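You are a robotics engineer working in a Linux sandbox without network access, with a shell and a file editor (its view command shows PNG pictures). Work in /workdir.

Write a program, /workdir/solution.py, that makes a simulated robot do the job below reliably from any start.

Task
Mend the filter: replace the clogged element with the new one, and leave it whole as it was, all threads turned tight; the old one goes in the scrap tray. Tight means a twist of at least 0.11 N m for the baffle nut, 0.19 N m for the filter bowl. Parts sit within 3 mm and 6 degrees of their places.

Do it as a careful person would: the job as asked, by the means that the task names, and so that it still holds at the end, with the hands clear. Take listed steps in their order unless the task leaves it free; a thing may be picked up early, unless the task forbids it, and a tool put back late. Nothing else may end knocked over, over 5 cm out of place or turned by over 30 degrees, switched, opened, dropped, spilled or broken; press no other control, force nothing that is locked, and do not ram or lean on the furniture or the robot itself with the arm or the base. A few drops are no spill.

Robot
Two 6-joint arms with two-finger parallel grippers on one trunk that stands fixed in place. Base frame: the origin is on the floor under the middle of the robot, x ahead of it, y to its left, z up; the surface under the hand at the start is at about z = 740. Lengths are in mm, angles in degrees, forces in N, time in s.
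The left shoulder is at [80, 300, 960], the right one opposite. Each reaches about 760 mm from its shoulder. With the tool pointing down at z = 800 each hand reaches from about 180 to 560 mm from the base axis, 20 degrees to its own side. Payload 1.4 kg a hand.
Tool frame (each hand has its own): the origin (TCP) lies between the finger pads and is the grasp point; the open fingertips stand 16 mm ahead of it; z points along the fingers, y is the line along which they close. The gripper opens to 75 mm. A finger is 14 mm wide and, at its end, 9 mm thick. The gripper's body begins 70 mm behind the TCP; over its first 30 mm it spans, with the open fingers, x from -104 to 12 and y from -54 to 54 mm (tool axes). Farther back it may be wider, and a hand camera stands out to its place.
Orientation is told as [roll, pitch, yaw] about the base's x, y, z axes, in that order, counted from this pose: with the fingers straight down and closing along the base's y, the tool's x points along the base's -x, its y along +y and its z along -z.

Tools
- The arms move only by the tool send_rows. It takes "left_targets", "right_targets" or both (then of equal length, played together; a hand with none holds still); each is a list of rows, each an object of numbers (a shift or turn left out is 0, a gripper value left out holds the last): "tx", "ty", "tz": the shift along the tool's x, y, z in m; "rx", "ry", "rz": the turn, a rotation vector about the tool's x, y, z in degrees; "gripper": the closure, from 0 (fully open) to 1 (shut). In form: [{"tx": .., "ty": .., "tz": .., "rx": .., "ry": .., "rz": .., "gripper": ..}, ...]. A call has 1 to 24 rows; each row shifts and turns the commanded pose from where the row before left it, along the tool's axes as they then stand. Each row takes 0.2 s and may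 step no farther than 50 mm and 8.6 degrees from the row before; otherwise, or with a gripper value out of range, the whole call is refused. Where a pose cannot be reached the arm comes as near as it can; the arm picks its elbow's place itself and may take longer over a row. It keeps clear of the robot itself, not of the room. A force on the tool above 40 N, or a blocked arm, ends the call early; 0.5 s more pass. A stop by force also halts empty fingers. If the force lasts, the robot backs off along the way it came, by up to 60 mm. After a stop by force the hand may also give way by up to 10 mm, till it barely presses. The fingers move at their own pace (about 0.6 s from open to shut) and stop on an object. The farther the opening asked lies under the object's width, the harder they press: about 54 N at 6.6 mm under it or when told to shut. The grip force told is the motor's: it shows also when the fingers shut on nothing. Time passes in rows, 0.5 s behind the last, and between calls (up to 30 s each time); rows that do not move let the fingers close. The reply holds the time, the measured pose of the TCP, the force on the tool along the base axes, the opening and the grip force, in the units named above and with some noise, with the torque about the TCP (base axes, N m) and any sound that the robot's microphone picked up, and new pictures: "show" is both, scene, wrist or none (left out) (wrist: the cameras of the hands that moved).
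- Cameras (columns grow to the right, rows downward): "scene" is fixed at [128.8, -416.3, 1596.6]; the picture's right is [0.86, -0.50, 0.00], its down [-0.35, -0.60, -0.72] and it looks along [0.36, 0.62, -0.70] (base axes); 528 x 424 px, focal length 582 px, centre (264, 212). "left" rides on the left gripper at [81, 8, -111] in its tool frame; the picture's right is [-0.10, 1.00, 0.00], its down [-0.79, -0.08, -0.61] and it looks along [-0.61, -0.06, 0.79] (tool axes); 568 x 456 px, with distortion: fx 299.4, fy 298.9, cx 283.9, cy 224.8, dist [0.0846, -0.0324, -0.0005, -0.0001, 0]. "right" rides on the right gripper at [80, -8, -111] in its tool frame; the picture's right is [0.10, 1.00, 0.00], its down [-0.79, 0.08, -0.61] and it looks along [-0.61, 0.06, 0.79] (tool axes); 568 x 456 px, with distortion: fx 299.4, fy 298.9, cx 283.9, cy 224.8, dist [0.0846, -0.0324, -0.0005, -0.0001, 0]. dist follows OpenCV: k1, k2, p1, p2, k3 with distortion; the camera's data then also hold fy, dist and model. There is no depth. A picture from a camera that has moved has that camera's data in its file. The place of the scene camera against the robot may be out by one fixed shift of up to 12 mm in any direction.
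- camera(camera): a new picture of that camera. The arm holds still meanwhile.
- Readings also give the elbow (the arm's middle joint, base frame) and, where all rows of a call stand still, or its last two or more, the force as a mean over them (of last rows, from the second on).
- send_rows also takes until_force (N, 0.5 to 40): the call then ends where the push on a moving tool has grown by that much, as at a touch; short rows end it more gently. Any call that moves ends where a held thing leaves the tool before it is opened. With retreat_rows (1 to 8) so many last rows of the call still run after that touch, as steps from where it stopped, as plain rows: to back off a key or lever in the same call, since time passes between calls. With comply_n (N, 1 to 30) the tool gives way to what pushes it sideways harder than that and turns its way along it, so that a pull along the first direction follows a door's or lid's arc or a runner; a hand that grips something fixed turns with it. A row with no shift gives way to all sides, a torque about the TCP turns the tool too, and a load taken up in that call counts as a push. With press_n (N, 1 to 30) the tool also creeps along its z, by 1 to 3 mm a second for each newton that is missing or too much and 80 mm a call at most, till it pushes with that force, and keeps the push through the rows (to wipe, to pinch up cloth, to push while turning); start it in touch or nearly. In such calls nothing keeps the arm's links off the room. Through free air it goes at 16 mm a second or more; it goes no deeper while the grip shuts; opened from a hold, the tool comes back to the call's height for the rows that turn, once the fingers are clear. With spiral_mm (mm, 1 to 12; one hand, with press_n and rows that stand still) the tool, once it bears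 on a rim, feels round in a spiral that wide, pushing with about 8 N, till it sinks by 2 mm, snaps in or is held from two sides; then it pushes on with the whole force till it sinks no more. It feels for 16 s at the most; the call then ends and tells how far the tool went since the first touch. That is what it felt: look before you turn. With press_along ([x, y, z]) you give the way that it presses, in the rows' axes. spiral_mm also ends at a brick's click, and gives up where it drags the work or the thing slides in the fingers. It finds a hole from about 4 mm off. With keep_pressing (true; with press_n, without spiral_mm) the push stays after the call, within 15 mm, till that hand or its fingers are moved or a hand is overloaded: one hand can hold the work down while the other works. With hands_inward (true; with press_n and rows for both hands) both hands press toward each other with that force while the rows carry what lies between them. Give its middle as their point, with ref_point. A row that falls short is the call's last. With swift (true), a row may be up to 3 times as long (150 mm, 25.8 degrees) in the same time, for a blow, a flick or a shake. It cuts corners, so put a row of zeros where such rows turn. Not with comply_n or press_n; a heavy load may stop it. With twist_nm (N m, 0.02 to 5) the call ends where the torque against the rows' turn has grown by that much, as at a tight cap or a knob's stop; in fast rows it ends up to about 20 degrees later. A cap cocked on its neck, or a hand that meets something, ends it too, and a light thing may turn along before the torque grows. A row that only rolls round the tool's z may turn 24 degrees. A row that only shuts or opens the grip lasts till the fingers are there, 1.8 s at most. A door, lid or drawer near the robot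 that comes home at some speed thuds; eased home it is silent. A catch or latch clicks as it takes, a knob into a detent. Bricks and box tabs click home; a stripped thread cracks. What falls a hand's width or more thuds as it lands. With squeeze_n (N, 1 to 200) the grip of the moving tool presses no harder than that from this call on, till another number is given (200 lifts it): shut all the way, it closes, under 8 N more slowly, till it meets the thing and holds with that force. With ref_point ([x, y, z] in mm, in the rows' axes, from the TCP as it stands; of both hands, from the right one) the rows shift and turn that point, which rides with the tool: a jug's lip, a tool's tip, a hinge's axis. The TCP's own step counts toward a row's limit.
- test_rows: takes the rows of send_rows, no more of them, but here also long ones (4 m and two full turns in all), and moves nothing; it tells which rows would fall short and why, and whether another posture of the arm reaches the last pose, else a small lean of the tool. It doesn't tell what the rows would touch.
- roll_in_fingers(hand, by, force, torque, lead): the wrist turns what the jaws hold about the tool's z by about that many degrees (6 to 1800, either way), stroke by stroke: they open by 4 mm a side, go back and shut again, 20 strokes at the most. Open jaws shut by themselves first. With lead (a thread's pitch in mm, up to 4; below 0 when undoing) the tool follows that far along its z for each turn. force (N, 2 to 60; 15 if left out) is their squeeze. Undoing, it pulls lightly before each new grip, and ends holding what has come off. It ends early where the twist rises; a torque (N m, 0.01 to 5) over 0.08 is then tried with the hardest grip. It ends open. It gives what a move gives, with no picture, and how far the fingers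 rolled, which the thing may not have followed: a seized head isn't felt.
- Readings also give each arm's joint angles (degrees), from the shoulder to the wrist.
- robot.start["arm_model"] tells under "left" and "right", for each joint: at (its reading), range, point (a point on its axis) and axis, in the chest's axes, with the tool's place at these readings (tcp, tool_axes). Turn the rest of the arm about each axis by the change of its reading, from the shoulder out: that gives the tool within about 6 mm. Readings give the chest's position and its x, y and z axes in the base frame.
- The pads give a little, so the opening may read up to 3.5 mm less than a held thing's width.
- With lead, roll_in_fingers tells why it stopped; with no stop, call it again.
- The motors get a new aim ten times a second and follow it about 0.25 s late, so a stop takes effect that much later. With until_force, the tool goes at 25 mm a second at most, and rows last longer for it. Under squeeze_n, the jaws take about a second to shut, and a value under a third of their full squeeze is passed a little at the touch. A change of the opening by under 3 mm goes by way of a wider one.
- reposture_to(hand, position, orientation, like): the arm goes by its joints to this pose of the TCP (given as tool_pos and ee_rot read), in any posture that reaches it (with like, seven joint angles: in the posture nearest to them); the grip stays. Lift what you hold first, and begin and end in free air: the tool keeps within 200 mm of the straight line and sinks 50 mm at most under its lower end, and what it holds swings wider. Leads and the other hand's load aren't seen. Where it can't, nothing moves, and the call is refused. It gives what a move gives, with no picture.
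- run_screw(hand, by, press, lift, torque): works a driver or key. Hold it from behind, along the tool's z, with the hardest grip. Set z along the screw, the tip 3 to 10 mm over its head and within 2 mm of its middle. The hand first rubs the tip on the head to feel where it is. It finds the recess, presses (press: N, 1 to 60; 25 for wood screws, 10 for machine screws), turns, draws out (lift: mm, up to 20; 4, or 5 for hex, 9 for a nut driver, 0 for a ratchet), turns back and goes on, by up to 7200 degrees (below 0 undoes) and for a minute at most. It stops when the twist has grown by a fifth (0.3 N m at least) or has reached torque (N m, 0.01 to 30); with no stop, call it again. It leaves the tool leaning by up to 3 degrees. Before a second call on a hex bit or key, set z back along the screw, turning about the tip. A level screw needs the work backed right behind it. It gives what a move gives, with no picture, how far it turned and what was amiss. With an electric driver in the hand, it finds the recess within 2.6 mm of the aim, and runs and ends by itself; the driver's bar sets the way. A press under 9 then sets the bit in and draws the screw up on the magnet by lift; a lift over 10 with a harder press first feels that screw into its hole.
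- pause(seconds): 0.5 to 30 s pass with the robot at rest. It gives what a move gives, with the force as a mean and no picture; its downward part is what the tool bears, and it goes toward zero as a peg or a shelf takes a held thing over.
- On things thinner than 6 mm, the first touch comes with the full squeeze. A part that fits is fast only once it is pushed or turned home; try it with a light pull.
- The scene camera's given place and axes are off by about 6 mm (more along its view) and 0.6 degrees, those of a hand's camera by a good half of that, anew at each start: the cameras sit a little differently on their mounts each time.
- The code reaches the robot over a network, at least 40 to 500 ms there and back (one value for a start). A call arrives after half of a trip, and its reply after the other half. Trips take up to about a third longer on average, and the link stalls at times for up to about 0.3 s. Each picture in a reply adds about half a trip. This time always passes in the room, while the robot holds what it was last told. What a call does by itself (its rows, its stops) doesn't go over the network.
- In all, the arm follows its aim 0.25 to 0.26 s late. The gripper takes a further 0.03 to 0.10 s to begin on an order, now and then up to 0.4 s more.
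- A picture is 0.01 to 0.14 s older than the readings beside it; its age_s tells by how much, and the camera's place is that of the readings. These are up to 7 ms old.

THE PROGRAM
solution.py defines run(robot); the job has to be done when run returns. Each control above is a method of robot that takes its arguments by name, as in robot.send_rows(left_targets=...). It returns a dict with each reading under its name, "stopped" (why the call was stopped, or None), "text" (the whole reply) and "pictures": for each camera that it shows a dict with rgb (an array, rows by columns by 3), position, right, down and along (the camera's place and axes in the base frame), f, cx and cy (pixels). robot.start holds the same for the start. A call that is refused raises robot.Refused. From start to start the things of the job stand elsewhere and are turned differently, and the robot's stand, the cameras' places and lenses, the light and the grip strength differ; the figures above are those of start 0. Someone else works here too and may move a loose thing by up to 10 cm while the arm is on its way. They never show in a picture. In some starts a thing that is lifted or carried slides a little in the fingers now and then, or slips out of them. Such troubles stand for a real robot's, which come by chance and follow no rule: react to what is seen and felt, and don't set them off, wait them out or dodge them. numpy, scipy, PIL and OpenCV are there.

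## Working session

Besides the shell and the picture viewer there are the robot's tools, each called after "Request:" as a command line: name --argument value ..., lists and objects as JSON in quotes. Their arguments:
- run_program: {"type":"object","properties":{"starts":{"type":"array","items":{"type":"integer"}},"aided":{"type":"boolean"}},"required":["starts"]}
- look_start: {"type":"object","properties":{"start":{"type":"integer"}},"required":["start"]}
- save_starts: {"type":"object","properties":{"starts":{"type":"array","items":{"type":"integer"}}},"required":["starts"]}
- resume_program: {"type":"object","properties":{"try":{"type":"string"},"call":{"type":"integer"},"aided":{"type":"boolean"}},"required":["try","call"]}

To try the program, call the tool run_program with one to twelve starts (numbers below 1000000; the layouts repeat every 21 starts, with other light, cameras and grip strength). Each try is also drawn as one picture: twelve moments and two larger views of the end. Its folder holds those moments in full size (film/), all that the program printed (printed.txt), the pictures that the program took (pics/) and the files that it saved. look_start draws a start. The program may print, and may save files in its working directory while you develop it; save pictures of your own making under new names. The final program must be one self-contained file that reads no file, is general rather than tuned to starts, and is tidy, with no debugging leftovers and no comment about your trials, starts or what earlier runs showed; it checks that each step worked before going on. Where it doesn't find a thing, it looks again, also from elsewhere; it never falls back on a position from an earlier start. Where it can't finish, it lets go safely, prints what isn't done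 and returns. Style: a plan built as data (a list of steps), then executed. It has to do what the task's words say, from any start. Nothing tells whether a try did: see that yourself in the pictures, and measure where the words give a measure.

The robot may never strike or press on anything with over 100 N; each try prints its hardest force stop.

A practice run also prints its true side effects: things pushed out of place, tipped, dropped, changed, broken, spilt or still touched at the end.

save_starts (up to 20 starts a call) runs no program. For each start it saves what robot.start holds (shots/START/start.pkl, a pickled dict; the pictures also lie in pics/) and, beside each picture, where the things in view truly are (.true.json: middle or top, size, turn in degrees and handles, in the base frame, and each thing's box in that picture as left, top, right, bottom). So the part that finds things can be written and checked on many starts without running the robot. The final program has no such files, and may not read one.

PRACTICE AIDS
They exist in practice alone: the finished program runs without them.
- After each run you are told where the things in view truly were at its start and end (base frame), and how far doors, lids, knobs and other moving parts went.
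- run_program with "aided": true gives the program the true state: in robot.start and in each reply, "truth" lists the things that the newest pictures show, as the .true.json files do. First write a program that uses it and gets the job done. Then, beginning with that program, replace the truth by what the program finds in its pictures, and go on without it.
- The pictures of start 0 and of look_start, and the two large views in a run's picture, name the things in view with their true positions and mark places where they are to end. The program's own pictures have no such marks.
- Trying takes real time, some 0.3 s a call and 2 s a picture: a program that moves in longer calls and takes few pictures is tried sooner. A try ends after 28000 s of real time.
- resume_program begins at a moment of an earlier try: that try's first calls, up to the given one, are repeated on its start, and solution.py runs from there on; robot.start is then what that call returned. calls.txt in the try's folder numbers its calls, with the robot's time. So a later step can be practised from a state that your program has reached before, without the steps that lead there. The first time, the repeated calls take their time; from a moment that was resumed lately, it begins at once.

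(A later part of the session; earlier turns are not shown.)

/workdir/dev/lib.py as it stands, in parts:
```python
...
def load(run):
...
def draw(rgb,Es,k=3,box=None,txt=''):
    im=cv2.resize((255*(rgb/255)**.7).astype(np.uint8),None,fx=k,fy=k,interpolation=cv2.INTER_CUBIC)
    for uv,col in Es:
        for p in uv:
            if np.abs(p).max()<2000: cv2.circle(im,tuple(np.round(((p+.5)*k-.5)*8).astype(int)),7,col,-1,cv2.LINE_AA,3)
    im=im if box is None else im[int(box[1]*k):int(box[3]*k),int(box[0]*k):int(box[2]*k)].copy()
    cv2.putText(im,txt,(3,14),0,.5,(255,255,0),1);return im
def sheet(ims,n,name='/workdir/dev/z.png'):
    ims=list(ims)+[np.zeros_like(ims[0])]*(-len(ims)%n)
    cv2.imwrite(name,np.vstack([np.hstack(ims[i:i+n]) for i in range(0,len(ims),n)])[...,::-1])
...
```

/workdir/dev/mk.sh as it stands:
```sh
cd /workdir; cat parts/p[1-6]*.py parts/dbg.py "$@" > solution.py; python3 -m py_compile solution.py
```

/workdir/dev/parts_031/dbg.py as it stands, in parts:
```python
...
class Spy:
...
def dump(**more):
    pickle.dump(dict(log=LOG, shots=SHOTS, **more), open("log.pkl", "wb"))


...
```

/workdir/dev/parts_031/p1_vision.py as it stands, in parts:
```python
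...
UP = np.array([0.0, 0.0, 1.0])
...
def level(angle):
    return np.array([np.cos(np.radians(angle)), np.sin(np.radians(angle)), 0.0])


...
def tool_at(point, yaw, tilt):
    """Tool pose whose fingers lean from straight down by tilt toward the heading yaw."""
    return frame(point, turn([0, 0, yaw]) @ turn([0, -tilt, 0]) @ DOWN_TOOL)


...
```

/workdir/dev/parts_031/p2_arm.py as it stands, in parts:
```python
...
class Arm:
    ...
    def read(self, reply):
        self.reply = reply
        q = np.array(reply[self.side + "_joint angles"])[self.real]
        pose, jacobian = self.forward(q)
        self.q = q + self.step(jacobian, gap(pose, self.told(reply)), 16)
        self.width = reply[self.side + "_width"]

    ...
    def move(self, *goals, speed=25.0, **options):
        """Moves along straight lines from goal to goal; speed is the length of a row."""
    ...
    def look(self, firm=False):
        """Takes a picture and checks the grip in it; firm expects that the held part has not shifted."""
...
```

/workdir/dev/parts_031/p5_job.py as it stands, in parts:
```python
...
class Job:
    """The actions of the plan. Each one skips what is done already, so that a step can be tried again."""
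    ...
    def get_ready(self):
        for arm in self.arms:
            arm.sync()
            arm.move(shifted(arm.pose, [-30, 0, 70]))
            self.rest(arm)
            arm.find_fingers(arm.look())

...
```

Request:
run_program --starts '[22,23,24,27,28,29,30,31,32,33,34,35]' --aided true

```text
start 22: the program ran to its end; ended at 993 s after 412 calls; force stops 0; side effects: none; picture: runs/031_start22/film.png
truly, at the start (base frame, mm): element middle [461.0, 63.0, 756.0], turned -168.0 degrees; baffle nut middle [437.0, -55.0, 842.0], turned -135.0 degrees; filter bowl middle [437.0, -55.0, 844.0], turned -135.0 degrees; clogged element middle [437.0, -55.0, 820.0], turned -135.0 degrees; scrap tray top [600.0, 65.0, 744.0], turned -135.0 degrees; leaflet middle [625.0, -158.0, 873.0], turned -133.0 degrees; scrap tray middle [600.0, 65.0, 757.0], turned -135.0 degrees
truly, at the end (base frame, mm): element middle [436.0, -55.0, 820.0], turned -169.0 degrees; baffle nut middle [437.0, -55.0, 842.0], turned 179.0 degrees; filter bowl middle [437.0, -55.0, 844.0], turned -112.0 degrees; clogged element middle [602.0, 59.0, 760.0], turned -86.0 degrees; scrap tray top [599.0, 65.0, 744.0], turned -135.0 degrees; leaflet middle [625.0, -158.0, 873.0], turned -133.0 degrees
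The filter is mended.

start 23: the program ran to its end; ended at 1003 s after 398 calls; force stops 0; side effects: none; picture: runs/031_start23/film.png
truly, at the start (base frame, mm): element middle [556.0, -30.0, 756.0], turned -156.0 degrees; baffle nut middle [498.0, 120.0, 842.0], turned -90.0 degrees; filter bowl middle [498.0, 120.0, 844.0], turned -90.0 degrees; clogged element middle [498.0, 120.0, 820.0], turned -90.0 degrees; scrap tray top [528.0, 320.0, 744.0], turned -90.0 degrees; scrap tray middle [528.0, 320.0, 757.0], turned -90.0 degrees; feed cylinder middle [498.0, -533.0, 754.0], turned -90.0 degrees; light sensor middle [652.0, -555.0, 761.0], turned -90.0 degrees; pusher middle [588.0, -597.0, 752.0], turned -90.0 degrees
truly, at the end (base frame, mm): element middle [497.0, 120.0, 820.0], turned -125.0 degrees; baffle nut middle [498.0, 120.0, 842.0], turned -118.0 degrees; filter bowl middle [498.0, 120.0, 844.0], turned -63.0 degrees; clogged element middle [533.0, 315.0, 760.0], turned -22.0 degrees; scrap tray top [528.0, 320.0, 744.0], turned -90.0 degrees; scrap tray middle [528.0, 320.0, 757.0], turned -90.0 degrees; feed cylinder middle [498.0, -533.0, 754.0], turned -90.0 degrees
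The filter is mended.

start 24: the program ran to its end; ended at 537 s after 218 calls; force stops 0; side effects: none; picture: runs/031_start24/film.png
truly, at the start (base frame, mm): element middle [283.0, -1.0, 756.0], turned -79.0 degrees; baffle nut middle [437.0, -55.0, 842.0], turned -135.0 degrees; filter bowl middle [437.0, -55.0, 844.0], turned -135.0 degrees; clogged element middle [437.0, -55.0, 820.0], turned -135.0 degrees; scrap tray top [600.0, 65.0, 744.0], turned -135.0 degrees; leaflet middle [600.0, -344.0, 873.0], turned -143.0 degrees; scrap tray middle [600.0, 65.0, 757.0], turned -135.0 degrees
truly, at the end (base frame, mm): element middle [197.0, -54.0, 756.0], turned -86.0 degrees; baffle nut middle [349.0, -155.0, 746.0], turned -173.0 degrees; filter bowl middle [466.0, 114.0, 786.0], turned -110.0 degrees; clogged element middle [600.0, 62.0, 760.0], turned -70.0 degrees; scrap tray top [597.0, 67.0, 744.0], turned -135.0 degrees; leaflet middle [600.0, -344.0, 873.0], turned -143.0 degrees
Trouble at 'fit the new element': the new element has been moved.
Trouble at 'fit the new element': no hand can get at the new element.
Trouble at 'fit the new element': no hand can get at the new element.
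Trouble at 'fit the new element': no hand can get at the new element.
Trouble at 'fit the new element': no hand can get at the new element.
Trouble at 'fit the new element': no hand can get at the new element.
Not done: fit the new element; screw the baffle nut on; screw the bowl on; take the hands away.

start 27: the program ran to its end; ended at 1018 s after 413 calls; force stops 0; side effects: none; picture: runs/031_start27/film.png
truly, at the start (base frame, mm): element middle [401.0, -158.0, 756.0], turned 10.0 degrees; baffle nut middle [437.0, -55.0, 842.0], turned -135.0 degrees; filter bowl middle [437.0, -55.0, 844.0], turned -135.0 degrees; clogged element middle [437.0, -55.0, 820.0], turned -135.0 degrees; scrap tray top [600.0, 65.0, 744.0], turned -135.0 degrees; leaflet middle [566.0, -350.0, 873.0], turned -134.0 degrees; scrap tray middle [600.0, 65.0, 757.0], turned -135.0 degrees
truly, at the end (base frame, mm): element middle [436.0, -55.0, 820.0], turned -9.0 degrees; baffle nut middle [437.0, -55.0, 842.0], turned -161.0 degrees; filter bowl middle [437.0, -55.0, 844.0], turned -114.0 degrees; clogged element middle [597.0, 57.0, 760.0], turned -86.0 degrees; scrap tray top [598.0, 66.0, 744.0], turned -135.0 degrees; leaflet middle [566.0, -350.0, 873.0], turned -134.0 degrees
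Trouble at 'fit the new element': the new element has been moved.
The filter is mended.

start 28: the program ran to its end; ended at 1121 s after 402 calls; force stops 0; side effects: none; picture: runs/031_start28/film.png
truly, at the start (base frame, mm): element middle [448.0, -176.0, 756.0], turned -10.0 degrees; baffle nut middle [498.0, 70.0, 842.0], turned -90.0 degrees; filter bowl middle [498.0, 70.0, 844.0], turned -90.0 degrees; clogged element middle [498.0, 70.0, 820.0], turned -90.0 degrees; scrap tray top [528.0, 270.0, 744.0], turned -90.0 degrees; scrap tray middle [528.0, 270.0, 757.0], turned -90.0 degrees; feed cylinder middle [498.0, -583.0, 754.0], turned -90.0 degrees; light sensor middle [652.0, -605.0, 761.0], turned -90.0 degrees; pusher middle [588.0, -647.0, 752.0], turned -90.0 degrees
truly, at the end (base frame, mm): element middle [498.0, 70.0, 820.0], turned -12.0 degrees; baffle nut middle [498.0, 70.0, 842.0], turned -126.0 degrees; filter bowl middle [498.0, 70.0, 844.0], turned -63.0 degrees; clogged element middle [530.0, 272.0, 760.0], turned -111.0 degrees; scrap tray top [528.0, 270.0, 744.0], turned -90.0 degrees; scrap tray middle [528.0, 270.0, 757.0], turned -90.0 degrees; feed cylinder middle [498.0, -583.0, 754.0], turned -90.0 degrees
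The filter is mended.

start 29: the program ran to its end; ended at 655 s after 290 calls; force stops 0; side effects: filter baffle is still touched; picture: runs/031_start29/film.png
truly, at the start (base frame, mm): element middle [356.0, 65.0, 756.0], turned 172.0 degrees; baffle nut middle [437.0, -55.0, 842.0], turned -135.0 degrees; filter bowl middle [437.0, -55.0, 844.0], turned -135.0 degrees; clogged element middle [437.0, -55.0, 820.0], turned -135.0 degrees; scrap tray top [600.0, 65.0, 744.0], turned -135.0 degrees; scrap tray middle [600.0, 65.0, 757.0], turned -135.0 degrees; leaflet middle [728.0, -203.0, 873.0], turned -123.0 degrees
truly, at the end (base frame, mm): element middle [437.0, -55.0, 820.0], turned 167.0 degrees; baffle nut middle [341.0, -125.0, 773.0], turned -177.0 degrees; filter bowl middle [487.0, 138.0, 786.0], turned -97.0 degrees; scrap tray middle [600.0, 65.0, 757.0], turned -135.0 degrees; leaflet middle [728.0, -203.0, 873.0], turned -123.0 degrees
Trouble at 'screw the baffle nut on': the left arm fell short.
Trouble at 'screw the baffle nut on': the left arm fell short.
Trouble at 'screw the baffle nut on': the left arm fell short.
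Trouble at 'screw the baffle nut on': the left arm fell short.
Trouble at 'screw the baffle nut on': the left arm fell short.
Trouble at 'screw the baffle nut on': the left arm fell short.
Trouble at 'let go safely': the left arm fell short.
Trouble at 'let go safely': the left arm fell short.
Trouble at 'let go safely': the left arm fell short.
Trouble at 'let go safely': the left arm fell short.
Trouble at 'let go safely': the left arm fell short.
Trouble at 'let go safely': the left arm fell short.
Not done: screw the baffle nut on; screw the bowl on; take the hands away.

start 30: the program ran to its end; ended at 1010 s after 418 calls; force stops 0; side effects: none; picture: runs/031_start30/film.png
truly, at the start (base frame, mm): element middle [369.0, -175.0, 756.0], turned -159.0 degrees; baffle nut middle [437.0, -55.0, 842.0], turned -135.0 degrees; filter bowl middle [437.0, -55.0, 844.0], turned -135.0 degrees; clogged element middle [437.0, -55.0, 820.0], turned -135.0 degrees; scrap tray top [600.0, 65.0, 744.0], turned -135.0 degrees; scrap tray middle [600.0, 65.0, 757.0], turned -135.0 degrees; leaflet middle [714.0, -178.0, 873.0], turned -129.0 degrees
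truly, at the end (base frame, mm): element middle [437.0, -55.0, 820.0], turned -145.0 degrees; baffle nut middle [437.0, -55.0, 842.0], turned -135.0 degrees; filter bowl middle [437.0, -55.0, 844.0], turned -108.0 degrees; clogged element middle [600.0, 65.0, 760.0], turned -84.0 degrees; scrap tray top [597.0, 67.0, 744.0], turned -134.0 degrees
Trouble at 'screw the baffle nut on': the baffle nut has been moved.
The filter is mended.

start 31: the program ran to its end; ended at 1118 s after 417 calls; force stops 0; side effects: none; picture: runs/031_start31/film.png
truly, at the start (base frame, mm): element middle [509.0, -205.0, 756.0], turned 103.0 degrees; baffle nut middle [437.0, -55.0, 842.0], turned -135.0 degrees; filter bowl middle [437.0, -55.0, 844.0], turned -135.0 degrees; clogged element middle [437.0, -55.0, 820.0], turned -135.0 degrees; scrap tray top [600.0, 65.0, 744.0], turned -135.0 degrees; leaflet middle [646.0, -319.0, 873.0], turned -129.0 degrees; scrap tray middle [600.0, 65.0, 757.0], turned -135.0 degrees
truly, at the end (base frame, mm): element middle [436.0, -55.0, 820.0], turned 99.0 degrees; baffle nut middle [437.0, -55.0, 842.0], turned -129.0 degrees; filter bowl middle [437.0, -55.0, 844.0], turned -115.0 degrees; clogged element middle [594.0, 64.0, 760.0], turned -59.0 degrees; scrap tray top [597.0, 67.0, 744.0], turned -135.0 degrees; leaflet middle [646.0, -319.0, 873.0], turned -129.0 degrees; scrap tray middle [597.0, 67.0, 757.0], turned -135.0 degrees
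Trouble at 'screw the baffle nut on': the baffle nut has been moved.
The filter is mended.

start 32: the program ran to its end; ended at 1132 s after 410 calls; force stops 0; side effects: none; picture: runs/031_start32/film.png
truly, at the start (base frame, mm): element middle [319.0, -92.0, 756.0], turned -153.0 degrees; baffle nut middle [437.0, -55.0, 842.0], turned -135.0 degrees; filter bowl middle [437.0, -55.0, 844.0], turned -135.0 degrees; clogged element middle [437.0, -55.0, 820.0], turned -135.0 degrees; scrap tray middle [600.0, 65.0, 757.0], turned -135.0 degrees; leaflet middle [639.0, -252.0, 873.0], turned -155.0 degrees
truly, at the end (base frame, mm): element middle [438.0, -55.0, 820.0], turned -115.0 degrees; baffle nut middle [437.0, -55.0, 842.0], turned -161.0 degrees; filter bowl middle [437.0, -55.0, 844.0], turned -112.0 degrees; clogged element middle [597.0, 66.0, 760.0], turned -68.0 degrees; scrap tray top [596.0, 68.0, 744.0], turned -134.0 degrees; leaflet middle [639.0, -252.0, 873.0], turned -155.0 degrees
Trouble at 'fit the new element': the new element has been moved.
The filter is mended.

start 33: the program ran to its end; ended at 1061 s after 406 calls; force stops 0; side effects: none; picture: runs/031_start33/film.png
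truly, at the start (base frame, mm): element middle [337.0, -112.0, 756.0], turned -57.0 degrees; baffle nut middle [437.0, -55.0, 842.0], turned -135.0 degrees; filter bowl middle [437.0, -55.0, 844.0], turned -135.0 degrees; scrap tray top [600.0, 65.0, 744.0], turned -135.0 degrees; leaflet middle [574.0, -286.0, 873.0], turned -120.0 degrees; scrap tray middle [600.0, 65.0, 757.0], turned -135.0 degrees; light sensor middle [115.0, -595.0, 761.0], turned -135.0 degrees
truly, at the end (base frame, mm): element middle [437.0, -55.0, 820.0], turned 0.0 degrees; baffle nut middle [437.0, -55.0, 842.0], turned -160.0 degrees; filter bowl middle [437.0, -55.0, 844.0], turned -111.0 degrees; clogged element middle [604.0, 71.0, 760.0], turned -145.0 degrees; scrap tray top [600.0, 65.0, 744.0], turned -135.0 degrees; leaflet middle [574.0, -286.0, 873.0], turned -120.0 degrees; light sensor middle [115.0, -595.0, 761.0], turned -135.0 degrees
The filter is mended.

start 34: the program ran to its end; ended at 1157 s after 445 calls; force stops 0; side effects: none; picture: runs/031_start34/film.png
truly, at the start (base frame, mm): element middle [451.0, -237.0, 756.0], turned 166.0 degrees; baffle nut middle [498.0, 20.0, 842.0], turned -90.0 degrees; filter bowl middle [498.0, 20.0, 844.0], turned -90.0 degrees; scrap tray top [528.0, 220.0, 744.0], turned -90.0 degrees; scrap tray middle [528.0, 220.0, 757.0], turned -90.0 degrees; feed cylinder middle [498.0, -633.0, 754.0], turned -90.0 degrees; light sensor middle [652.0, -590.0, 761.0], turned -90.0 degrees
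truly, at the end (base frame, mm): element middle [498.0, 20.0, 820.0], turned 169.0 degrees; baffle nut middle [498.0, 20.0, 842.0], turned -123.0 degrees; filter bowl middle [498.0, 20.0, 844.0], turned -51.0 degrees; clogged element middle [532.0, 223.0, 760.0], turned -97.0 degrees; scrap tray top [528.0, 220.0, 744.0], turned -90.0 degrees; scrap tray middle [528.0, 220.0, 757.0], turned -90.0 degrees; feed cylinder middle [498.0, -633.0, 754.0], turned -90.0 degrees
Trouble at 'screw the bowl on': the bowl has been moved.
The filter is mended.

start 35: the program ran to its end; ended at 1149 s after 402 calls; force stops 0; side effects: none; picture: runs/031_start35/film.png
truly, at the start (base frame, mm): baffle nut middle [498.0, 20.0, 842.0], turned -90.0 degrees; filter bowl middle [498.0, 20.0, 844.0], turned -90.0 degrees; clogged element middle [498.0, 20.0, 820.0], turned -90.0 degrees; scrap tray top [528.0, 220.0, 744.0], turned -90.0 degrees; scrap tray middle [528.0, 220.0, 757.0], turned -90.0 degrees; light sensor middle [652.0, -590.0, 761.0], turned -90.0 degrees
truly, at the end (base frame, mm): element middle [497.0, 20.0, 820.0], turned 22.0 degrees; baffle nut middle [498.0, 20.0, 842.0], turned -125.0 degrees; filter bowl middle [498.0, 20.0, 844.0], turned -61.0 degrees; clogged element middle [533.0, 225.0, 760.0], turned -97.0 degrees; scrap tray top [528.0, 220.0, 744.0], turned -90.0 degrees; scrap tray middle [528.0, 220.0, 757.0], turned -90.0 degrees; feed cylinder middle [498.0, -633.0, 754.0], turned -90.0 degrees
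The filter is mended.
```

```bash
cd /workdir; cat dev/lg.sh; W=260 sh dev/lg.sh 031_start29 "Trouble" 22 14 1; ls runs/031_start29 | head -60
```

```text
# lg.sh run pattern before after [nth]   (fits left out unless F=1)
f=/tmp/lg.txt; if [ -n "$F" ]; then grep -v CHECKPOINT /workdir/runs/$1/debug.txt; else grep -v -E "CHECKPOINT|^  fit" /workdir/runs/$1/debug.txt; fi > $f
n=$(grep -n -E "$2" $f | sed -n "${5:-1}p" | cut -d: -f1); a=$((n-$3)); [ $a -lt 1 ] && a=1
sed -n "$a,$((n+$4))p" $f | sed 's/  */ /g' | cut -c1-${W:-170}
===== fit the new element 4_leave_seated t = 542.4 wall 14:40:03 cpu 29 MB 140
 206 t=544.7 l p=[427.62 -67.18 831.09] lead=[ 0.08 0.06 -0.01 -0.01 -0.03 0.05] F=[-0.7, 0.6, 0.1] T=[0.02, -0.01, -0.01] w=53.7 g=0.0 
 207 t=546.5 l p=[421.66 -60.78 841.16] lead=[ 0.01 -1.43 0.19 1.49 -0.01 -0. ] F=[1.1, -1.3, -0.3] T=[-0.03, -0.03, -0.02] w=53.7 g=0.0 
 seated [-0.42 0.74 63.59]
 TRUTH element [437.0, -55.0, 820.0] y167.0 t0 [804.0, 836.0] |
===== screw the baffle nut on 5_take_off_misfit t = 546.5 wall 14:40:08 cpu 30 MB 140
===== screw the baffle nut on 5_fetch t = 546.5 wall 14:40:08 cpu 30 MB 140
 209 t=552.2 l p=[289.24 319.86 979.6 ] lead=[-0.26 -0.08 -0.94 0.68 -0.53 -0.4 ] F=[-0.3, -0.4, -1.1] T=[0.02, -0.05, 0.02] w=53.7 g=0.1 
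 210 t=554.6 r p=[ 259.23 -224.34 987.95] lead=[ 0.51 0.44 -0.73 0.42 0.51 0.61] F=[-0.8, -0.8, 0.1] T=[0.04, -0.02, 0.01] w=75.1 g=0.1 
 found baffle nut at [ 357.14 -179.15 736.87] axis [0. 0. 1.]
 212 t=561.6 r p=[ 286.58 -319.17 978.1 ] lead=[-0.3 0.6 -0.78 -0.79 -0.41 -0.48] F=[-0.7, 0.0, 0.2] T=[0.0, 0.0, -0.02] w=75.1 g=0.0 
 every row is in reach
 best_pose left merit -21.0 at [ 354.49 -177.73 756.37] yaw -28 tilt 30
 214 t=567.7 l p=[ 293.41 -143.13 873.59] lead=[ 0.07 1.04 -0.94 -0.89 -0.05 -0.51] F=[-1.7, 1.9, 0.0] T=[0.0, 0.04, 0.0] w=59.8 g=0.1 
 215 t=568.7 l p=[ 293.08 -143.49 873.94] lead=[-0.06 0.03 0.02 0.01 -0.02 -0.02] F=[-0.9, -0.1, -0.4] T=[-0.03, -0.02, -0.01] w=59.8 g=0.1 
 217 t=572.4 l p=[ 339.65 -175.74 785.18] lead=[-0.4 1.52 -1.64 -0.37 -0.78 -0.52] F=[-1.2, 3.2, 0.6] T=[0.04, 0.01, 0.02] w=59.8 g=0.0 
 219 t=575.0 l p=[ 351.64 -179.59 765.36] lead=[-0.24 1.76 -1.66 -0.46 -0.67 -0.34] F=[-0.9, 2.3, 0.8] T=[0.0, -0.02, 0.03] w=59.8 g=0.0 
 221 t=576.8 l p=[ 351.37 -182.3 762.35] lead=[-0.04 1.85 -0.1 -0.29 -0.37 -0.07] F=[0.0, 0.9, 0.5] T=[0.02, 0.03, 0.01] w=59.8 g=0.0 
 222 t=578.0 l p=[ 351.15 -181.55 760.12] lead=[-0.01 1.66 -0.01 0.08 0.87 0. ] F=[-1.4, 0.8, 2.9] T=[-0.04, 0.09, -0.02] w=59.7 g=0.0 
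 223 t=579.2 l p=[ 351.98 -181.46 761.46] lead=[ 0.05 -1.14 0.09 -0.06 1.18 0.08] F=[-0.3, 0.1, 0.0] T=[-0.06, 0.01, -0.03] w=59.8 g=0.1 
 224 t=582.2 l p=[ 352.17 -181.4 761.18] lead=[-0.03 -0.03 -0.03 0.08 -0.2 -0.06] F=[-1.0, 1.0, 0.4] T=[-0.02, 0.0, 0.01] w=31.1 g=21.3 
 225 t=583.4 l p=[ 351.55 -179.74 762.48] lead=[-0. -3.55 -1.93 3.52 -0.07 0.05] F=[-0.1, -1.0, -0.6] T=[-0.02, 0.0, -0.05] w=31.1 g=21.2 ['left hand out of reach, approached as far as the arm can: row 2 (row 2: the arm would meet the other arm; short by 8.0 m
Trouble at 'screw the baffle nut on': the left arm fell short.
 227 t=586.2 l p=[ 351.32 -179.78 761.95] lead=[-0.01 -0.09 -0. -0. 0.08 -0.02] F=[-0.9, -0.1, -0.9] T=[-0.01, 0.01, -0.01] w=31.1 g=21.0 
===== screw the baffle nut on 5_take_off_misfit t = 586.2 wall 14:40:55 cpu 35 MB 142
===== screw the baffle nut on 5_fetch t = 586.2 wall 14:40:55 cpu 35 MB 142
===== screw the baffle nut on 5_put_on t = 586.2 wall 14:40:55 cpu 35 MB 142
 229 t=587.8 l p=[ 350.75 -177.72 764.95] lead=[-14.22 -32.6 24.9 2.28 -10.59 -19.15] F=[0.3, -1.5, -1.5] T=[0.0, -0.02, -0.01] w=31.1 g=21.3 ['left hand out of reach, approached as far as the arm can: row 1 (row 1: the arm would meet the other arm; short by 2
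Trouble at 'screw the baffle nut on': the left arm fell short.
 231 t=590.7 l p=[ 350.3 -178.51 766.4 ] lead=[-0.07 -0.1 0.01 0.01 0.02 -0. ] F=[-1.2, -0.4, -0.4] T=[-0.02, 0.0, 0.01] w=31.1 g=21.5 
===== screw the baffle nut on 5_take_off_misfit t = 590.7 wall 14:41:02 cpu 35 MB 142
===== screw the baffle nut on 5_fetch t = 590.7 wall 14:41:02 cpu 35 MB 142
===== screw the baffle nut on 5_put_on t = 590.7 wall 14:41:02 cpu 35 MB 142
 233 t=592.2 l p=[ 348.35 -174.21 766.01] lead=[-14.27 -32.3 24.89 0.98 -10.58 -19.16] F=[0.3, 0.0, -1.6] T=[-0.03, -0.04, 0.0] w=31.1 g=21.5 ['left hand out of reach, approached as far as the arm can: row 1 (row 1: the arm would meet the other arm; short by 2
Trouble at 'screw the baffle nut on': the left arm fell short.
 235 t=595.0 l p=[ 348.38 -175.65 769.2 ] lead=[-0.05 -0.08 0. 0.01 0. -0.03] F=[-0.1, -0.3, -0.2] T=[0.03, 0.01, -0.01] w=31.1 g=21.3 
===== screw the baffle nut on 5_take_off_misfit t = 595.0 wall 14:41:08 cpu 36 MB 142
calls.txt
cp_0_choose_worker.pkl
cp_0_find_filter.pkl
cp_0_get_ready.pkl
cp_0_map_bench.pkl
cp_1_set_aside.pkl
cp_1_take_off.pkl
cp_2_set_aside.pkl
cp_2_take_off.pkl
cp_3_fetch.pkl
cp_3_scrap.pkl
cp_3_take_off.pkl
cp_4_fetch.pkl
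cp_4_leave_seated.pkl
cp_4_put_on.pkl
cp_4_take_off_misfit.pkl
cp_5_fetch.pkl
cp_5_fetch_228.pkl
cp_5_fetch_232.pkl
cp_5_fetch_236.pkl
cp_5_fetch_240.pkl
cp_5_fetch_244.pkl
cp_5_put_on.pkl
cp_5_put_on_232.pkl
cp_5_put_on_236.pkl
cp_5_put_on_240.pkl
cp_5_put_on_244.pkl
cp_5_take_off_misfit.pkl
cp_5_take_off_misfit_228.pkl
cp_5_take_off_misfit_232.pkl
cp_5_take_off_misfit_236.pkl
cp_5_take_off_misfit_240.pkl
cp_5_take_off_misfit_244.pkl
cp_99_finish.pkl
cp_99_finish_256.pkl
cp_99_finish_264.pkl
cp_99_finish_272.pkl
cp_99_finish_280.pkl
cp_99_finish_288.pkl
cp_99_recover.pkl
cp_99_recover_253.pkl
cp_99_recover_261.pkl
cp_99_recover_269.pkl
cp_99_recover_277.pkl
cp_99_recover_285.pkl
debug.txt
film
film.png
log.pkl
pics
printed.txt
shots.bin
solution.py
```

View /workdir/runs/031_start24/film.png

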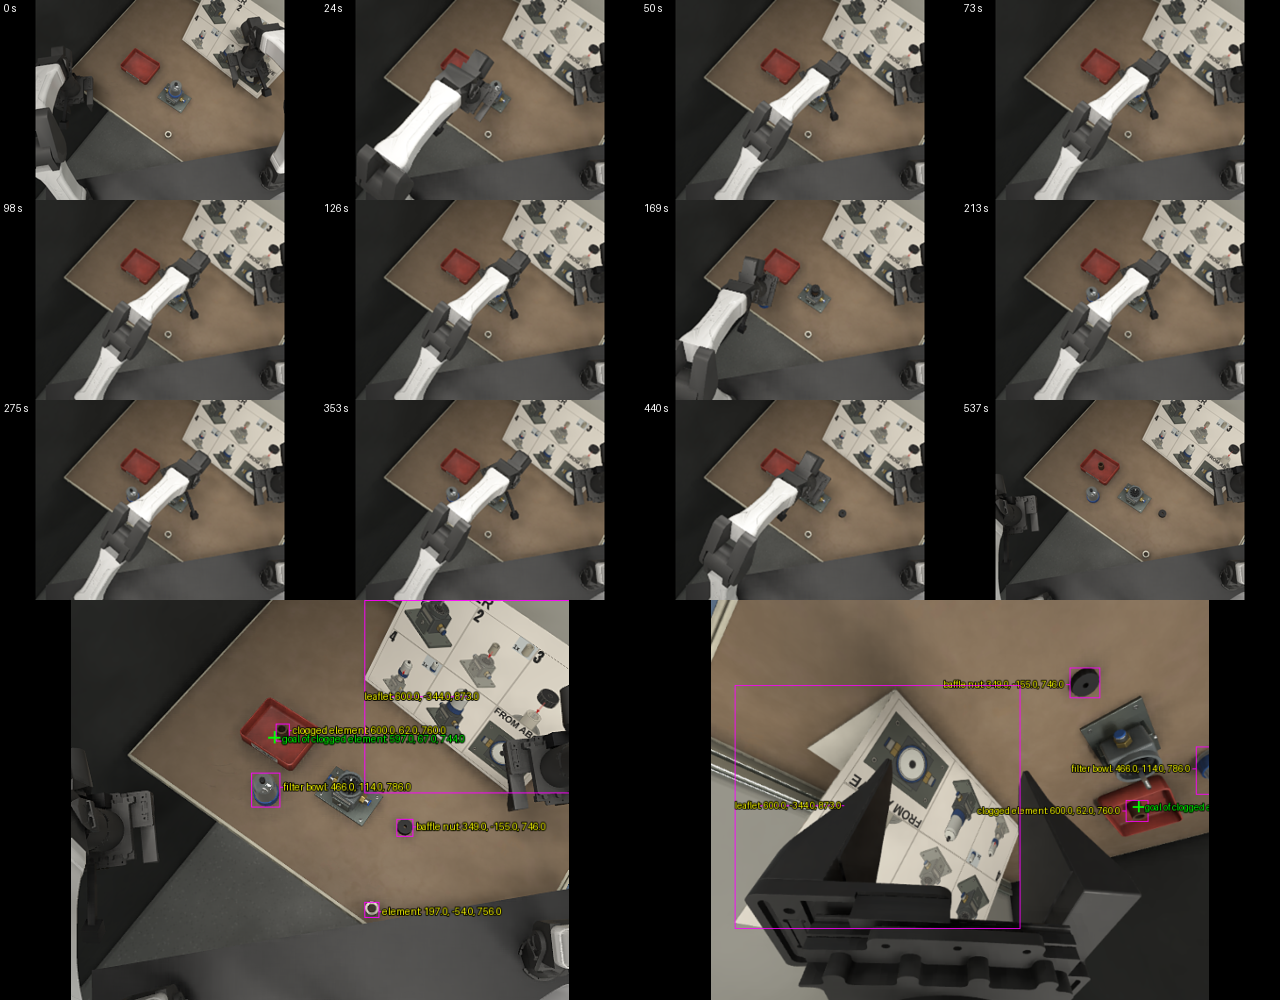

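```bash
cd /workdir && grep -h "out of reach" runs/031_start29/debug.txt | sed 's/.*g=[0-9.]*//' | head -3; cat dev/res.sh dev/lib.py; grep -h -E "would meet|in reach" runs/031_start24/debug.txt | cut -c1-260 | sort | uniq -c | sort -rn | head; cat dev/steps.py
```

```text
  ['left hand out of reach, approached as far as the arm can: row 2 (row 2: the arm would meet the other arm; short by 8.0 mm and 0.0 degrees)']
  ['left hand out of reach, approached as far as the arm can: row 1 (row 1: the arm would meet the other arm; short by 20.0 mm and 1.0 degrees)']
  ['left hand out of reach, approached as far as the arm can: row 1 (row 1: the arm would meet the other arm; short by 20.0 mm and 1.0 degrees)']
# res.sh rundir checkpoint : make a program that resumes at a checkpoint
cd /workdir; cat > dev/e12.py <<EE


def run(robot):
    robot = Spy(robot)
    try:
        job = resume("$1/cp_$2.pkl", robot)
        first, name = "$2".split("_", 1)
        first = int(first)
        step = PLAN[first]
        k = next(i for i, a in enumerate(step.actions) if name.startswith(a.__name__))
        try:
            for action in step.actions[k:]:
                note_action(job, step, action)
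                action(job, *step.parts)
        except Trouble as t:
            print("Trouble", t)
            job.recover(); job.trace()
            first -= 1
        for step in PLAN[first + 1:${3:-99}]:
            if not carry_out(job, step):
                print("FAILED", step.name)
                break
    finally:
        dump()
EE
sh dev/mk.sh $4 dev/e12.py; grep "CHECKPOINT $2 " runs/$1/debug.txt
import pickle,sys,glob
for f in sorted(glob.glob('/workdir/parts/p*.py'))+['/workdir/parts/dbg.py']: exec(compile(open(f).read(),f,'exec'))
class Fake:
    def __init__(s,start): s.start=start
def start_of(n): return pickle.load(open(f'/workdir/shots/{n}/start.pkl','rb'))
def load(run):
    p=glob.glob(f'/workdir/runs/{run}/log.pkl') or glob.glob(f'/workdir/runs/{run}*/log.pkl')
    d=pickle.load(open(p[0],'rb'))
    b=p[0].replace('log.pkl','shots.bin')
    if os.path.exists(b):
        f=open(b,'rb')
        for r in d['shots']:
            a,h=pickle.load(f);r['shot']['rgb']=cv2.imdecode(a,-1);r['shot']['hidden']=cv2.imdecode(h,-1)
    return d
def shot_of(rec):
    v=rec['shot'];s=Shot(dict(rgb=v['rgb'],f=v['focal'][0],fy=v['focal'][1],cx=v['centre'][0],cy=v['centre'][1],dist=v['dist'],right=v['pose'][:3,0],down=v['pose'][:3,1],along=v['pose'][:3,2],position=v['pose'][:3,3]));s.hidden=v['hidden'];return s
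def draw(rgb,Es,k=3,box=None,txt=''):
    im=cv2.resize((255*(rgb/255)**.7).astype(np.uint8),None,fx=k,fy=k,interpolation=cv2.INTER_CUBIC)
    for uv,col in Es:
        for p in uv:
            if np.abs(p).max()<2000: cv2.circle(im,tuple(np.round(((p+.5)*k-.5)*8).astype(int)),7,col,-1,cv2.LINE_AA,3)
    im=im if box is None else im[int(box[1]*k):int(box[3]*k),int(box[0]*k):int(box[2]*k)].copy()
    cv2.putText(im,txt,(3,14),0,.5,(255,255,0),1);return im
def sheet(ims,n,name='/workdir/dev/z.png'):
    ims=list(ims)+[np.zeros_like(ims[0])]*(-len(ims)%n)
    cv2.imwrite(name,np.vstack([np.hstack(ims[i:i+n]) for i in range(0,len(ims),n)])[...,::-1])
def dots(debug):
    if debug is None: return []
    a,b,g=debug;return [(a[g],(0,255,0)),(a[~g],(255,0,0))]
      4     every row is in reach


def setup(robot):
    S = restore("008*/cp_nut_off.pkl", robot)
    a, place = S["a"], S["place"]
    class F: start = pickle.load(open("/workdir/shots/3/start.pkl", "rb"))
    job = Job(F)
    a.real = job.arms[1].real
    job.robot = job.arms[1].robot = robot
    job.arms[0] = job.worker = job.active = a
    a.load, a.grip = NUT, inv(tool_at(18 * UP, 0, 30))
    b = job.bench
    b.filter, b.fitted, b.spots = place, [CLOGGED], {BOWL: np.array([282., -49, 740])}
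    a.sync()
    return job, a


STEPS = [("map_bench",), ("set_aside", NUT), ("take_off", CLOGGED), ("scrap", CLOGGED), ("fetch", ELEMENT), ("put_on", ELEMENT), ("leave_seated", ELEMENT),
         ("fetch", NUT), ("put_on", NUT), ("run_down", NUT), ("tighten", NUT), ("leave_seated", NUT),
         ("fetch", BOWL), ("put_on", BOWL), ("run_down", BOWL), ("tighten", BOWL), ("leave_seated", BOWL)]


def go(robot, job, first):
    for i, (name, *args) in enumerate(STEPS):
        if i >= first:
            checkpoint(f"{i}", robot, job)
            print("=====", i, name, [x.name for x in args])
            getattr(job, name)(*args)
    job.rest(job.active)
```

View /workdir/runs/031_start29/film.png

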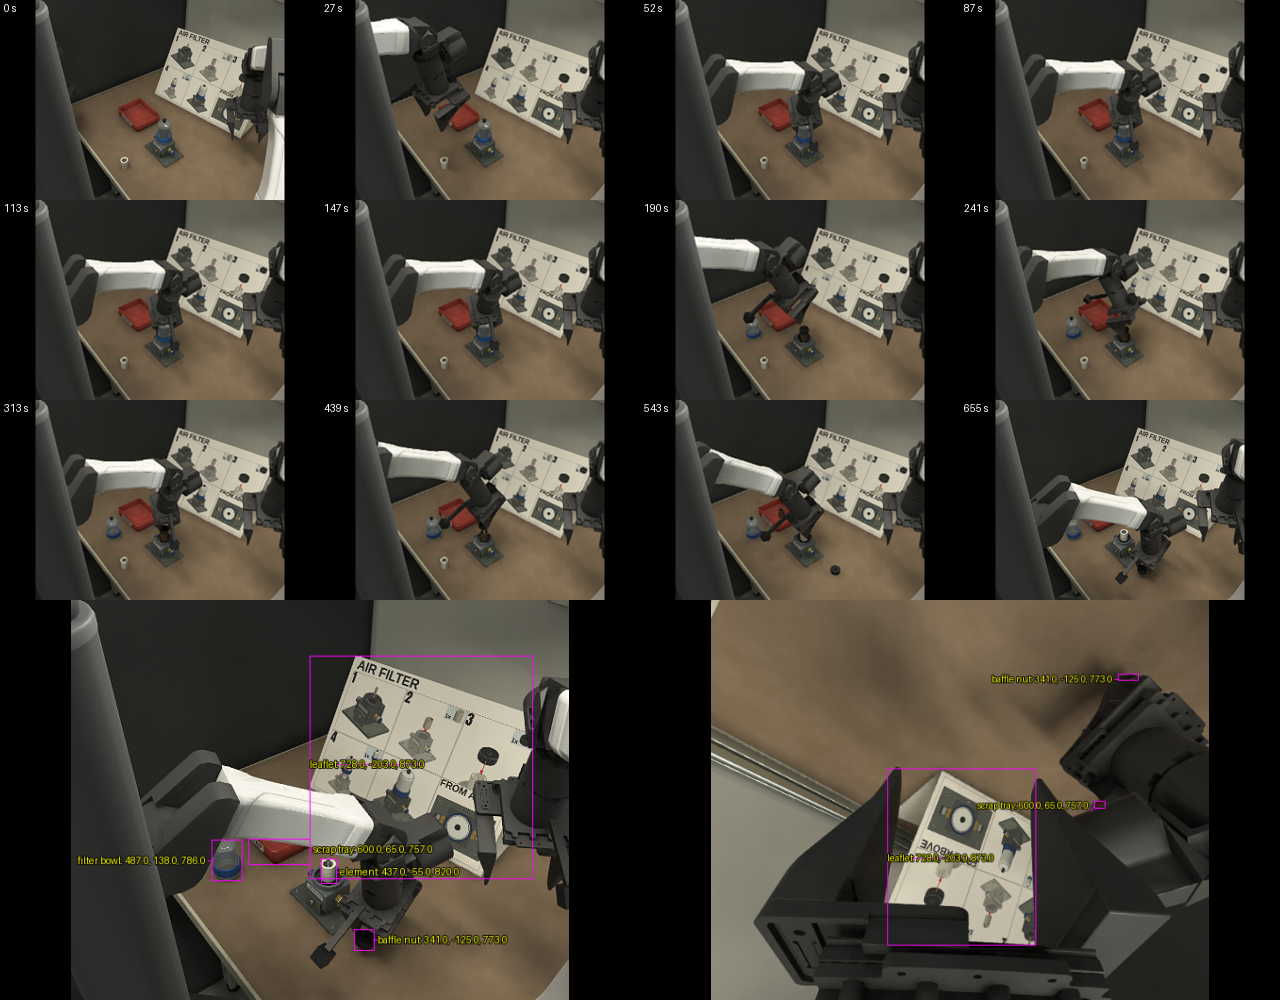

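```bash
cd /workdir && cat > dev/e12.py <<'EE'


def run(robot):
    robot = Spy(robot)
    try:
        job = Job(robot)
        job.get_ready()
        for arm in job.arms:
            s = np.sign(arm.pivots[0, 1])
            for yaw, tilt in ((20, 75), (55, 75)):
                arm.move(tool_at(arm.pivots[0] * [1, 1, 0] + 290 * level(s * yaw) + 1100 * UP, s * yaw, tilt))
                arm.look()
            arm.move(tool_at(arm.pivots[0] * [1, 1, 0] + 220 * level(s * 45) + 1000 * UP, s * 45, 15))
            arm.look()
    finally:
        dump()
EE
sh dev/mk.sh dev/e12.py
```

```text
(no output)
```

Request:
run_program --starts '[0,1,5,7]' --aided true

```text
start 0: the program ran to its end; ended at 32 s after 20 calls; force stops 0; side effects: none; picture: runs/032_start0/film.png
truly, at the start (base frame, mm): element middle [517.0, 20.0, 756.0], turned -23.0 degrees; baffle nut middle [498.0, 120.0, 842.0], turned -90.0 degrees; filter bowl middle [498.0, 120.0, 844.0], turned -90.0 degrees; clogged element middle [498.0, 120.0, 820.0], turned -90.0 degrees; scrap tray top [528.0, 320.0, 744.0], turned -90.0 degrees; scrap tray middle [528.0, 320.0, 757.0], turned -90.0 degrees; feed cylinder middle [498.0, -533.0, 754.0], turned -90.0 degrees; leaflet middle [718.0, 111.0, 873.0], turned -91.0 degrees; light sensor middle [652.0, -555.0, 761.0], turned -90.0 degrees; pusher middle [588.0, -597.0, 752.0], turned -90.0 degrees
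truly, at the end (base frame, mm): element middle [517.0, 20.0, 756.0], turned -23.0 degrees; baffle nut middle [498.0, 120.0, 842.0], turned -90.0 degrees; filter bowl middle [498.0, 120.0, 844.0], turned -90.0 degrees; clogged element middle [498.0, 120.0, 820.0], turned -90.0 degrees; scrap tray top [528.0, 320.0, 744.0], turned -90.0 degrees; feed cylinder middle [498.0, -533.0, 754.0], turned -90.0 degrees; scrap tray middle [528.0, 320.0, 757.0], turned -90.0 degrees

start 1: the program ran to its end; ended at 32 s after 20 calls; force stops 0; side effects: none; picture: runs/032_start1/film.png
truly, at the start (base frame, mm): element middle [461.0, 63.0, 756.0], turned -168.0 degrees; baffle nut middle [437.0, -55.0, 842.0], turned -135.0 degrees; filter bowl middle [437.0, -55.0, 844.0], turned -135.0 degrees; clogged element middle [437.0, -55.0, 820.0], turned -135.0 degrees; scrap tray top [600.0, 65.0, 744.0], turned -135.0 degrees; leaflet middle [625.0, -158.0, 873.0], turned -133.0 degrees; scrap tray middle [600.0, 65.0, 757.0], turned -135.0 degrees
truly, at the end (base frame, mm): element middle [461.0, 63.0, 756.0], turned -168.0 degrees; baffle nut middle [437.0, -55.0, 842.0], turned -135.0 degrees; filter bowl middle [437.0, -55.0, 844.0], turned -135.0 degrees; clogged element middle [437.0, -55.0, 820.0], turned -135.0 degrees; scrap tray top [600.0, 65.0, 744.0], turned -135.0 degrees; light sensor middle [115.0, -595.0, 761.0], turned -135.0 degrees; light sensor middle [69.0, -641.0, 761.0], turned -135.0 degrees

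start 5: the program crashed; ended at 16 s after 11 calls; force stops 1, the hardest at 47 N; side effects: none; picture: runs/032_start5/film.png
truly, at the start (base frame, mm): element middle [533.0, -249.0, 756.0], turned -97.0 degrees; baffle nut middle [498.0, 20.0, 842.0], turned -90.0 degrees; filter bowl middle [498.0, 20.0, 844.0], turned -90.0 degrees; clogged element middle [498.0, 20.0, 820.0], turned -90.0 degrees; scrap tray top [528.0, 220.0, 744.0], turned -90.0 degrees; scrap tray middle [528.0, 220.0, 757.0], turned -90.0 degrees; feed cylinder middle [498.0, -633.0, 754.0], turned -90.0 degrees; light sensor middle [652.0, -590.0, 761.0], turned -90.0 degrees; light sensor middle [652.0, -655.0, 761.0], turned -90.0 degrees
truly, at the end (base frame, mm): element middle [533.0, -249.0, 756.0], turned -97.0 degrees; baffle nut middle [498.0, 20.0, 842.0], turned -90.0 degrees; filter bowl middle [498.0, 20.0, 844.0], turned -90.0 degrees; clogged element middle [498.0, 20.0, 820.0], turned -90.0 degrees; scrap tray top [528.0, 220.0, 744.0], turned -90.0 degrees; feed cylinder middle [498.0, -633.0, 754.0], turned -90.0 degrees
Traceback (most recent call last):
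  File "solution.py", line 1766, in run
    arm.move(tool_at(arm.pivots[0] * [1, 1, 0] + 290 * level(s * yaw) + 1100 * UP, s * yaw, tilt))
    ~~~~~~~~^^^^^^^^^^^^^^^^^^^^^^^^^^^^^^^^^^^^^^^^^^^^^^^^^^^^^^^^^^^^^^^^^^^^^^^^^^^^^^^^^^^^^^
  File "solution.py", line 568, in move
    self.follow(poses[1:], **options)
    ~~~~~~~~~~~^^^^^^^^^^^^^^^^^^^^^^
  File "solution.py", line 559, in follow
    self.call(rows, wait, **({} if jaws is None else {"squeeze_n": squeeze}))
    ~~~~~~~~~^^^^^^^^^^^^^^^^^^^^^^^^^^^^^^^^^^^^^^^^^^^^^^^^^^^^^^^^^^^^^^^^
  File "solution.py", line 509, in call
    raise Trouble(f"the {self.side} arm stopped: {self.reply['stopped']}")
<run_path>.Trouble: the left arm stopped: stopped in row 8 (left hand): the force on the tool passed its limit at 47 N (the readings are from after the stop); the commanded pose is now the measured one

start 7: the program crashed; ended at 22 s after 13 calls; force stops 1, the hardest at 49 N; side effects: none; picture: runs/032_start7/film.png
truly, at the start (base frame, mm): element middle [448.0, -176.0, 756.0], turned -10.0 degrees; baffle nut middle [498.0, 70.0, 842.0], turned -90.0 degrees; filter bowl middle [498.0, 70.0, 844.0], turned -90.0 degrees; clogged element middle [498.0, 70.0, 820.0], turned -90.0 degrees; scrap tray top [528.0, 270.0, 744.0], turned -90.0 degrees; scrap tray middle [528.0, 270.0, 757.0], turned -90.0 degrees; feed cylinder middle [498.0, -583.0, 754.0], turned -90.0 degrees; light sensor middle [652.0, -605.0, 761.0], turned -90.0 degrees; pusher middle [588.0, -647.0, 752.0], turned -90.0 degrees
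truly, at the end (base frame, mm): element middle [448.0, -176.0, 756.0], turned -10.0 degrees; baffle nut middle [498.0, 70.0, 842.0], turned -90.0 degrees; filter bowl middle [498.0, 70.0, 844.0], turned -90.0 degrees; clogged element middle [498.0, 70.0, 820.0], turned -90.0 degrees; scrap tray top [528.0, 270.0, 744.0], turned -90.0 degrees; feed cylinder middle [498.0, -583.0, 754.0], turned -90.0 degrees
Traceback (most recent call last):
  File "solution.py", line 1768, in run
    arm.move(tool_at(arm.pivots[0] * [1, 1, 0] + 220 * level(s * 45) + 1000 * UP, s * 45, 15))
    ~~~~~~~~^^^^^^^^^^^^^^^^^^^^^^^^^^^^^^^^^^^^^^^^^^^^^^^^^^^^^^^^^^^^^^^^^^^^^^^^^^^^^^^^^^
  File "solution.py", line 568, in move
    self.follow(poses[1:], **options)
    ~~~~~~~~~~~^^^^^^^^^^^^^^^^^^^^^^
  File "solution.py", line 559, in follow
    self.call(rows, wait, **({} if jaws is None else {"squeeze_n": squeeze}))
    ~~~~~~~~~^^^^^^^^^^^^^^^^^^^^^^^^^^^^^^^^^^^^^^^^^^^^^^^^^^^^^^^^^^^^^^^^
  File "solution.py", line 509, in call
    raise Trouble(f"the {self.side} arm stopped: {self.reply['stopped']}")
<run_path>.Trouble: the left arm stopped: stopped in row 12 (left hand): the force on the tool passed its limit at 49 N (the readings are from after the stop); the commanded pose is now the measured one
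```

```bash
cd /workdir && for s in 5 7; do grep -v fit runs/032_start$s/debug.txt | tail -4 | cut -c1-200; done; cat > dev/t.py <<'EE'
exec(open('/workdir/dev/lib.py').read())
ims=[]
for s in (0,1):
    d=load(f'032_start{s}')
    for r in d['shots'][2:]:
        ims.append(draw(r['shot']['rgb'],[],k=0.6,txt=f"{s} {r['side']} {r['pose'][:3,3].round()}"))
sheet(ims,3)
EE
python3 dev/t.py
```

```text
  6 t=8.1 r p=[ 365.63 -302.81  953.63] lead=[-0.04 -0.73 -1.53  0.89  0.01 -0.02] F=[0.3, 0.4, -0.7] T=[-0.01, -0.01, 0.0] w=75.1 g=0.2  
  7 t=10.3 r p=[ 290.16 -320.76  982.14] lead=[-0.12 -0.42  0.73 -0.55 -0.61 -0.35] F=[0.7, 0.1, 1.6] T=[-0.01, 0.05, -0.03] w=75.1 g=0.0  
  9 t=13.6 l p=[ 329.17  396.49 1102.55] lead=[-0.6  -0.27  1.09 -1.68  0.34  0.35] F=[1.0, -0.2, 2.5] T=[0.0, 0.06, -0.04] w=75.2 g=0.0  
  11 t=16.1 l p=[ 288.35  439.75 1107.81] lead=[-11.47   5.83  -0.79  -4.8   21.53   3.5 ] F=[-2.8, -5.3, -0.1] T=[0.49, -0.21, 0.35] w=73.8 g=0.1 stopped in row 8 (left hand): the force on the tool p
  7 t=11.3 r p=[ 289.78 -318.64  982.68] lead=[-0.5  -0.16  0.65 -0.57 -0.48 -0.58] F=[0.7, 1.1, 1.5] T=[-0.04, 0.02, -0.03] w=75.0 g=0.0  
  9 t=14.8 l p=[ 329.38  397.52 1103.39] lead=[-0.54 -0.41  1.21 -1.54  0.2   0.71] F=[0.7, 0.8, 0.5] T=[0.0, 0.03, 0.02] w=75.0 g=0.1  
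  11 t=17.9 l p=[ 259.28  494.06 1104.45] lead=[-3.43  2.9   0.42 -4.44 12.48 -2.88] F=[-0.6, -23.9, 2.4] T=[0.28, 0.18, 0.44] w=72.9 g=0.0  
  13 t=21.4 l p=[ 220.74  467.93 1096.35] lead=[-1.19 16.52  5.43  5.23 -3.06  0.72] F=[0.3, -3.9, 2.7] T=[0.58, 0.06, 0.09] w=74.6 g=0.0 stopped in row 12 (left hand): the force on the tool passed it
```

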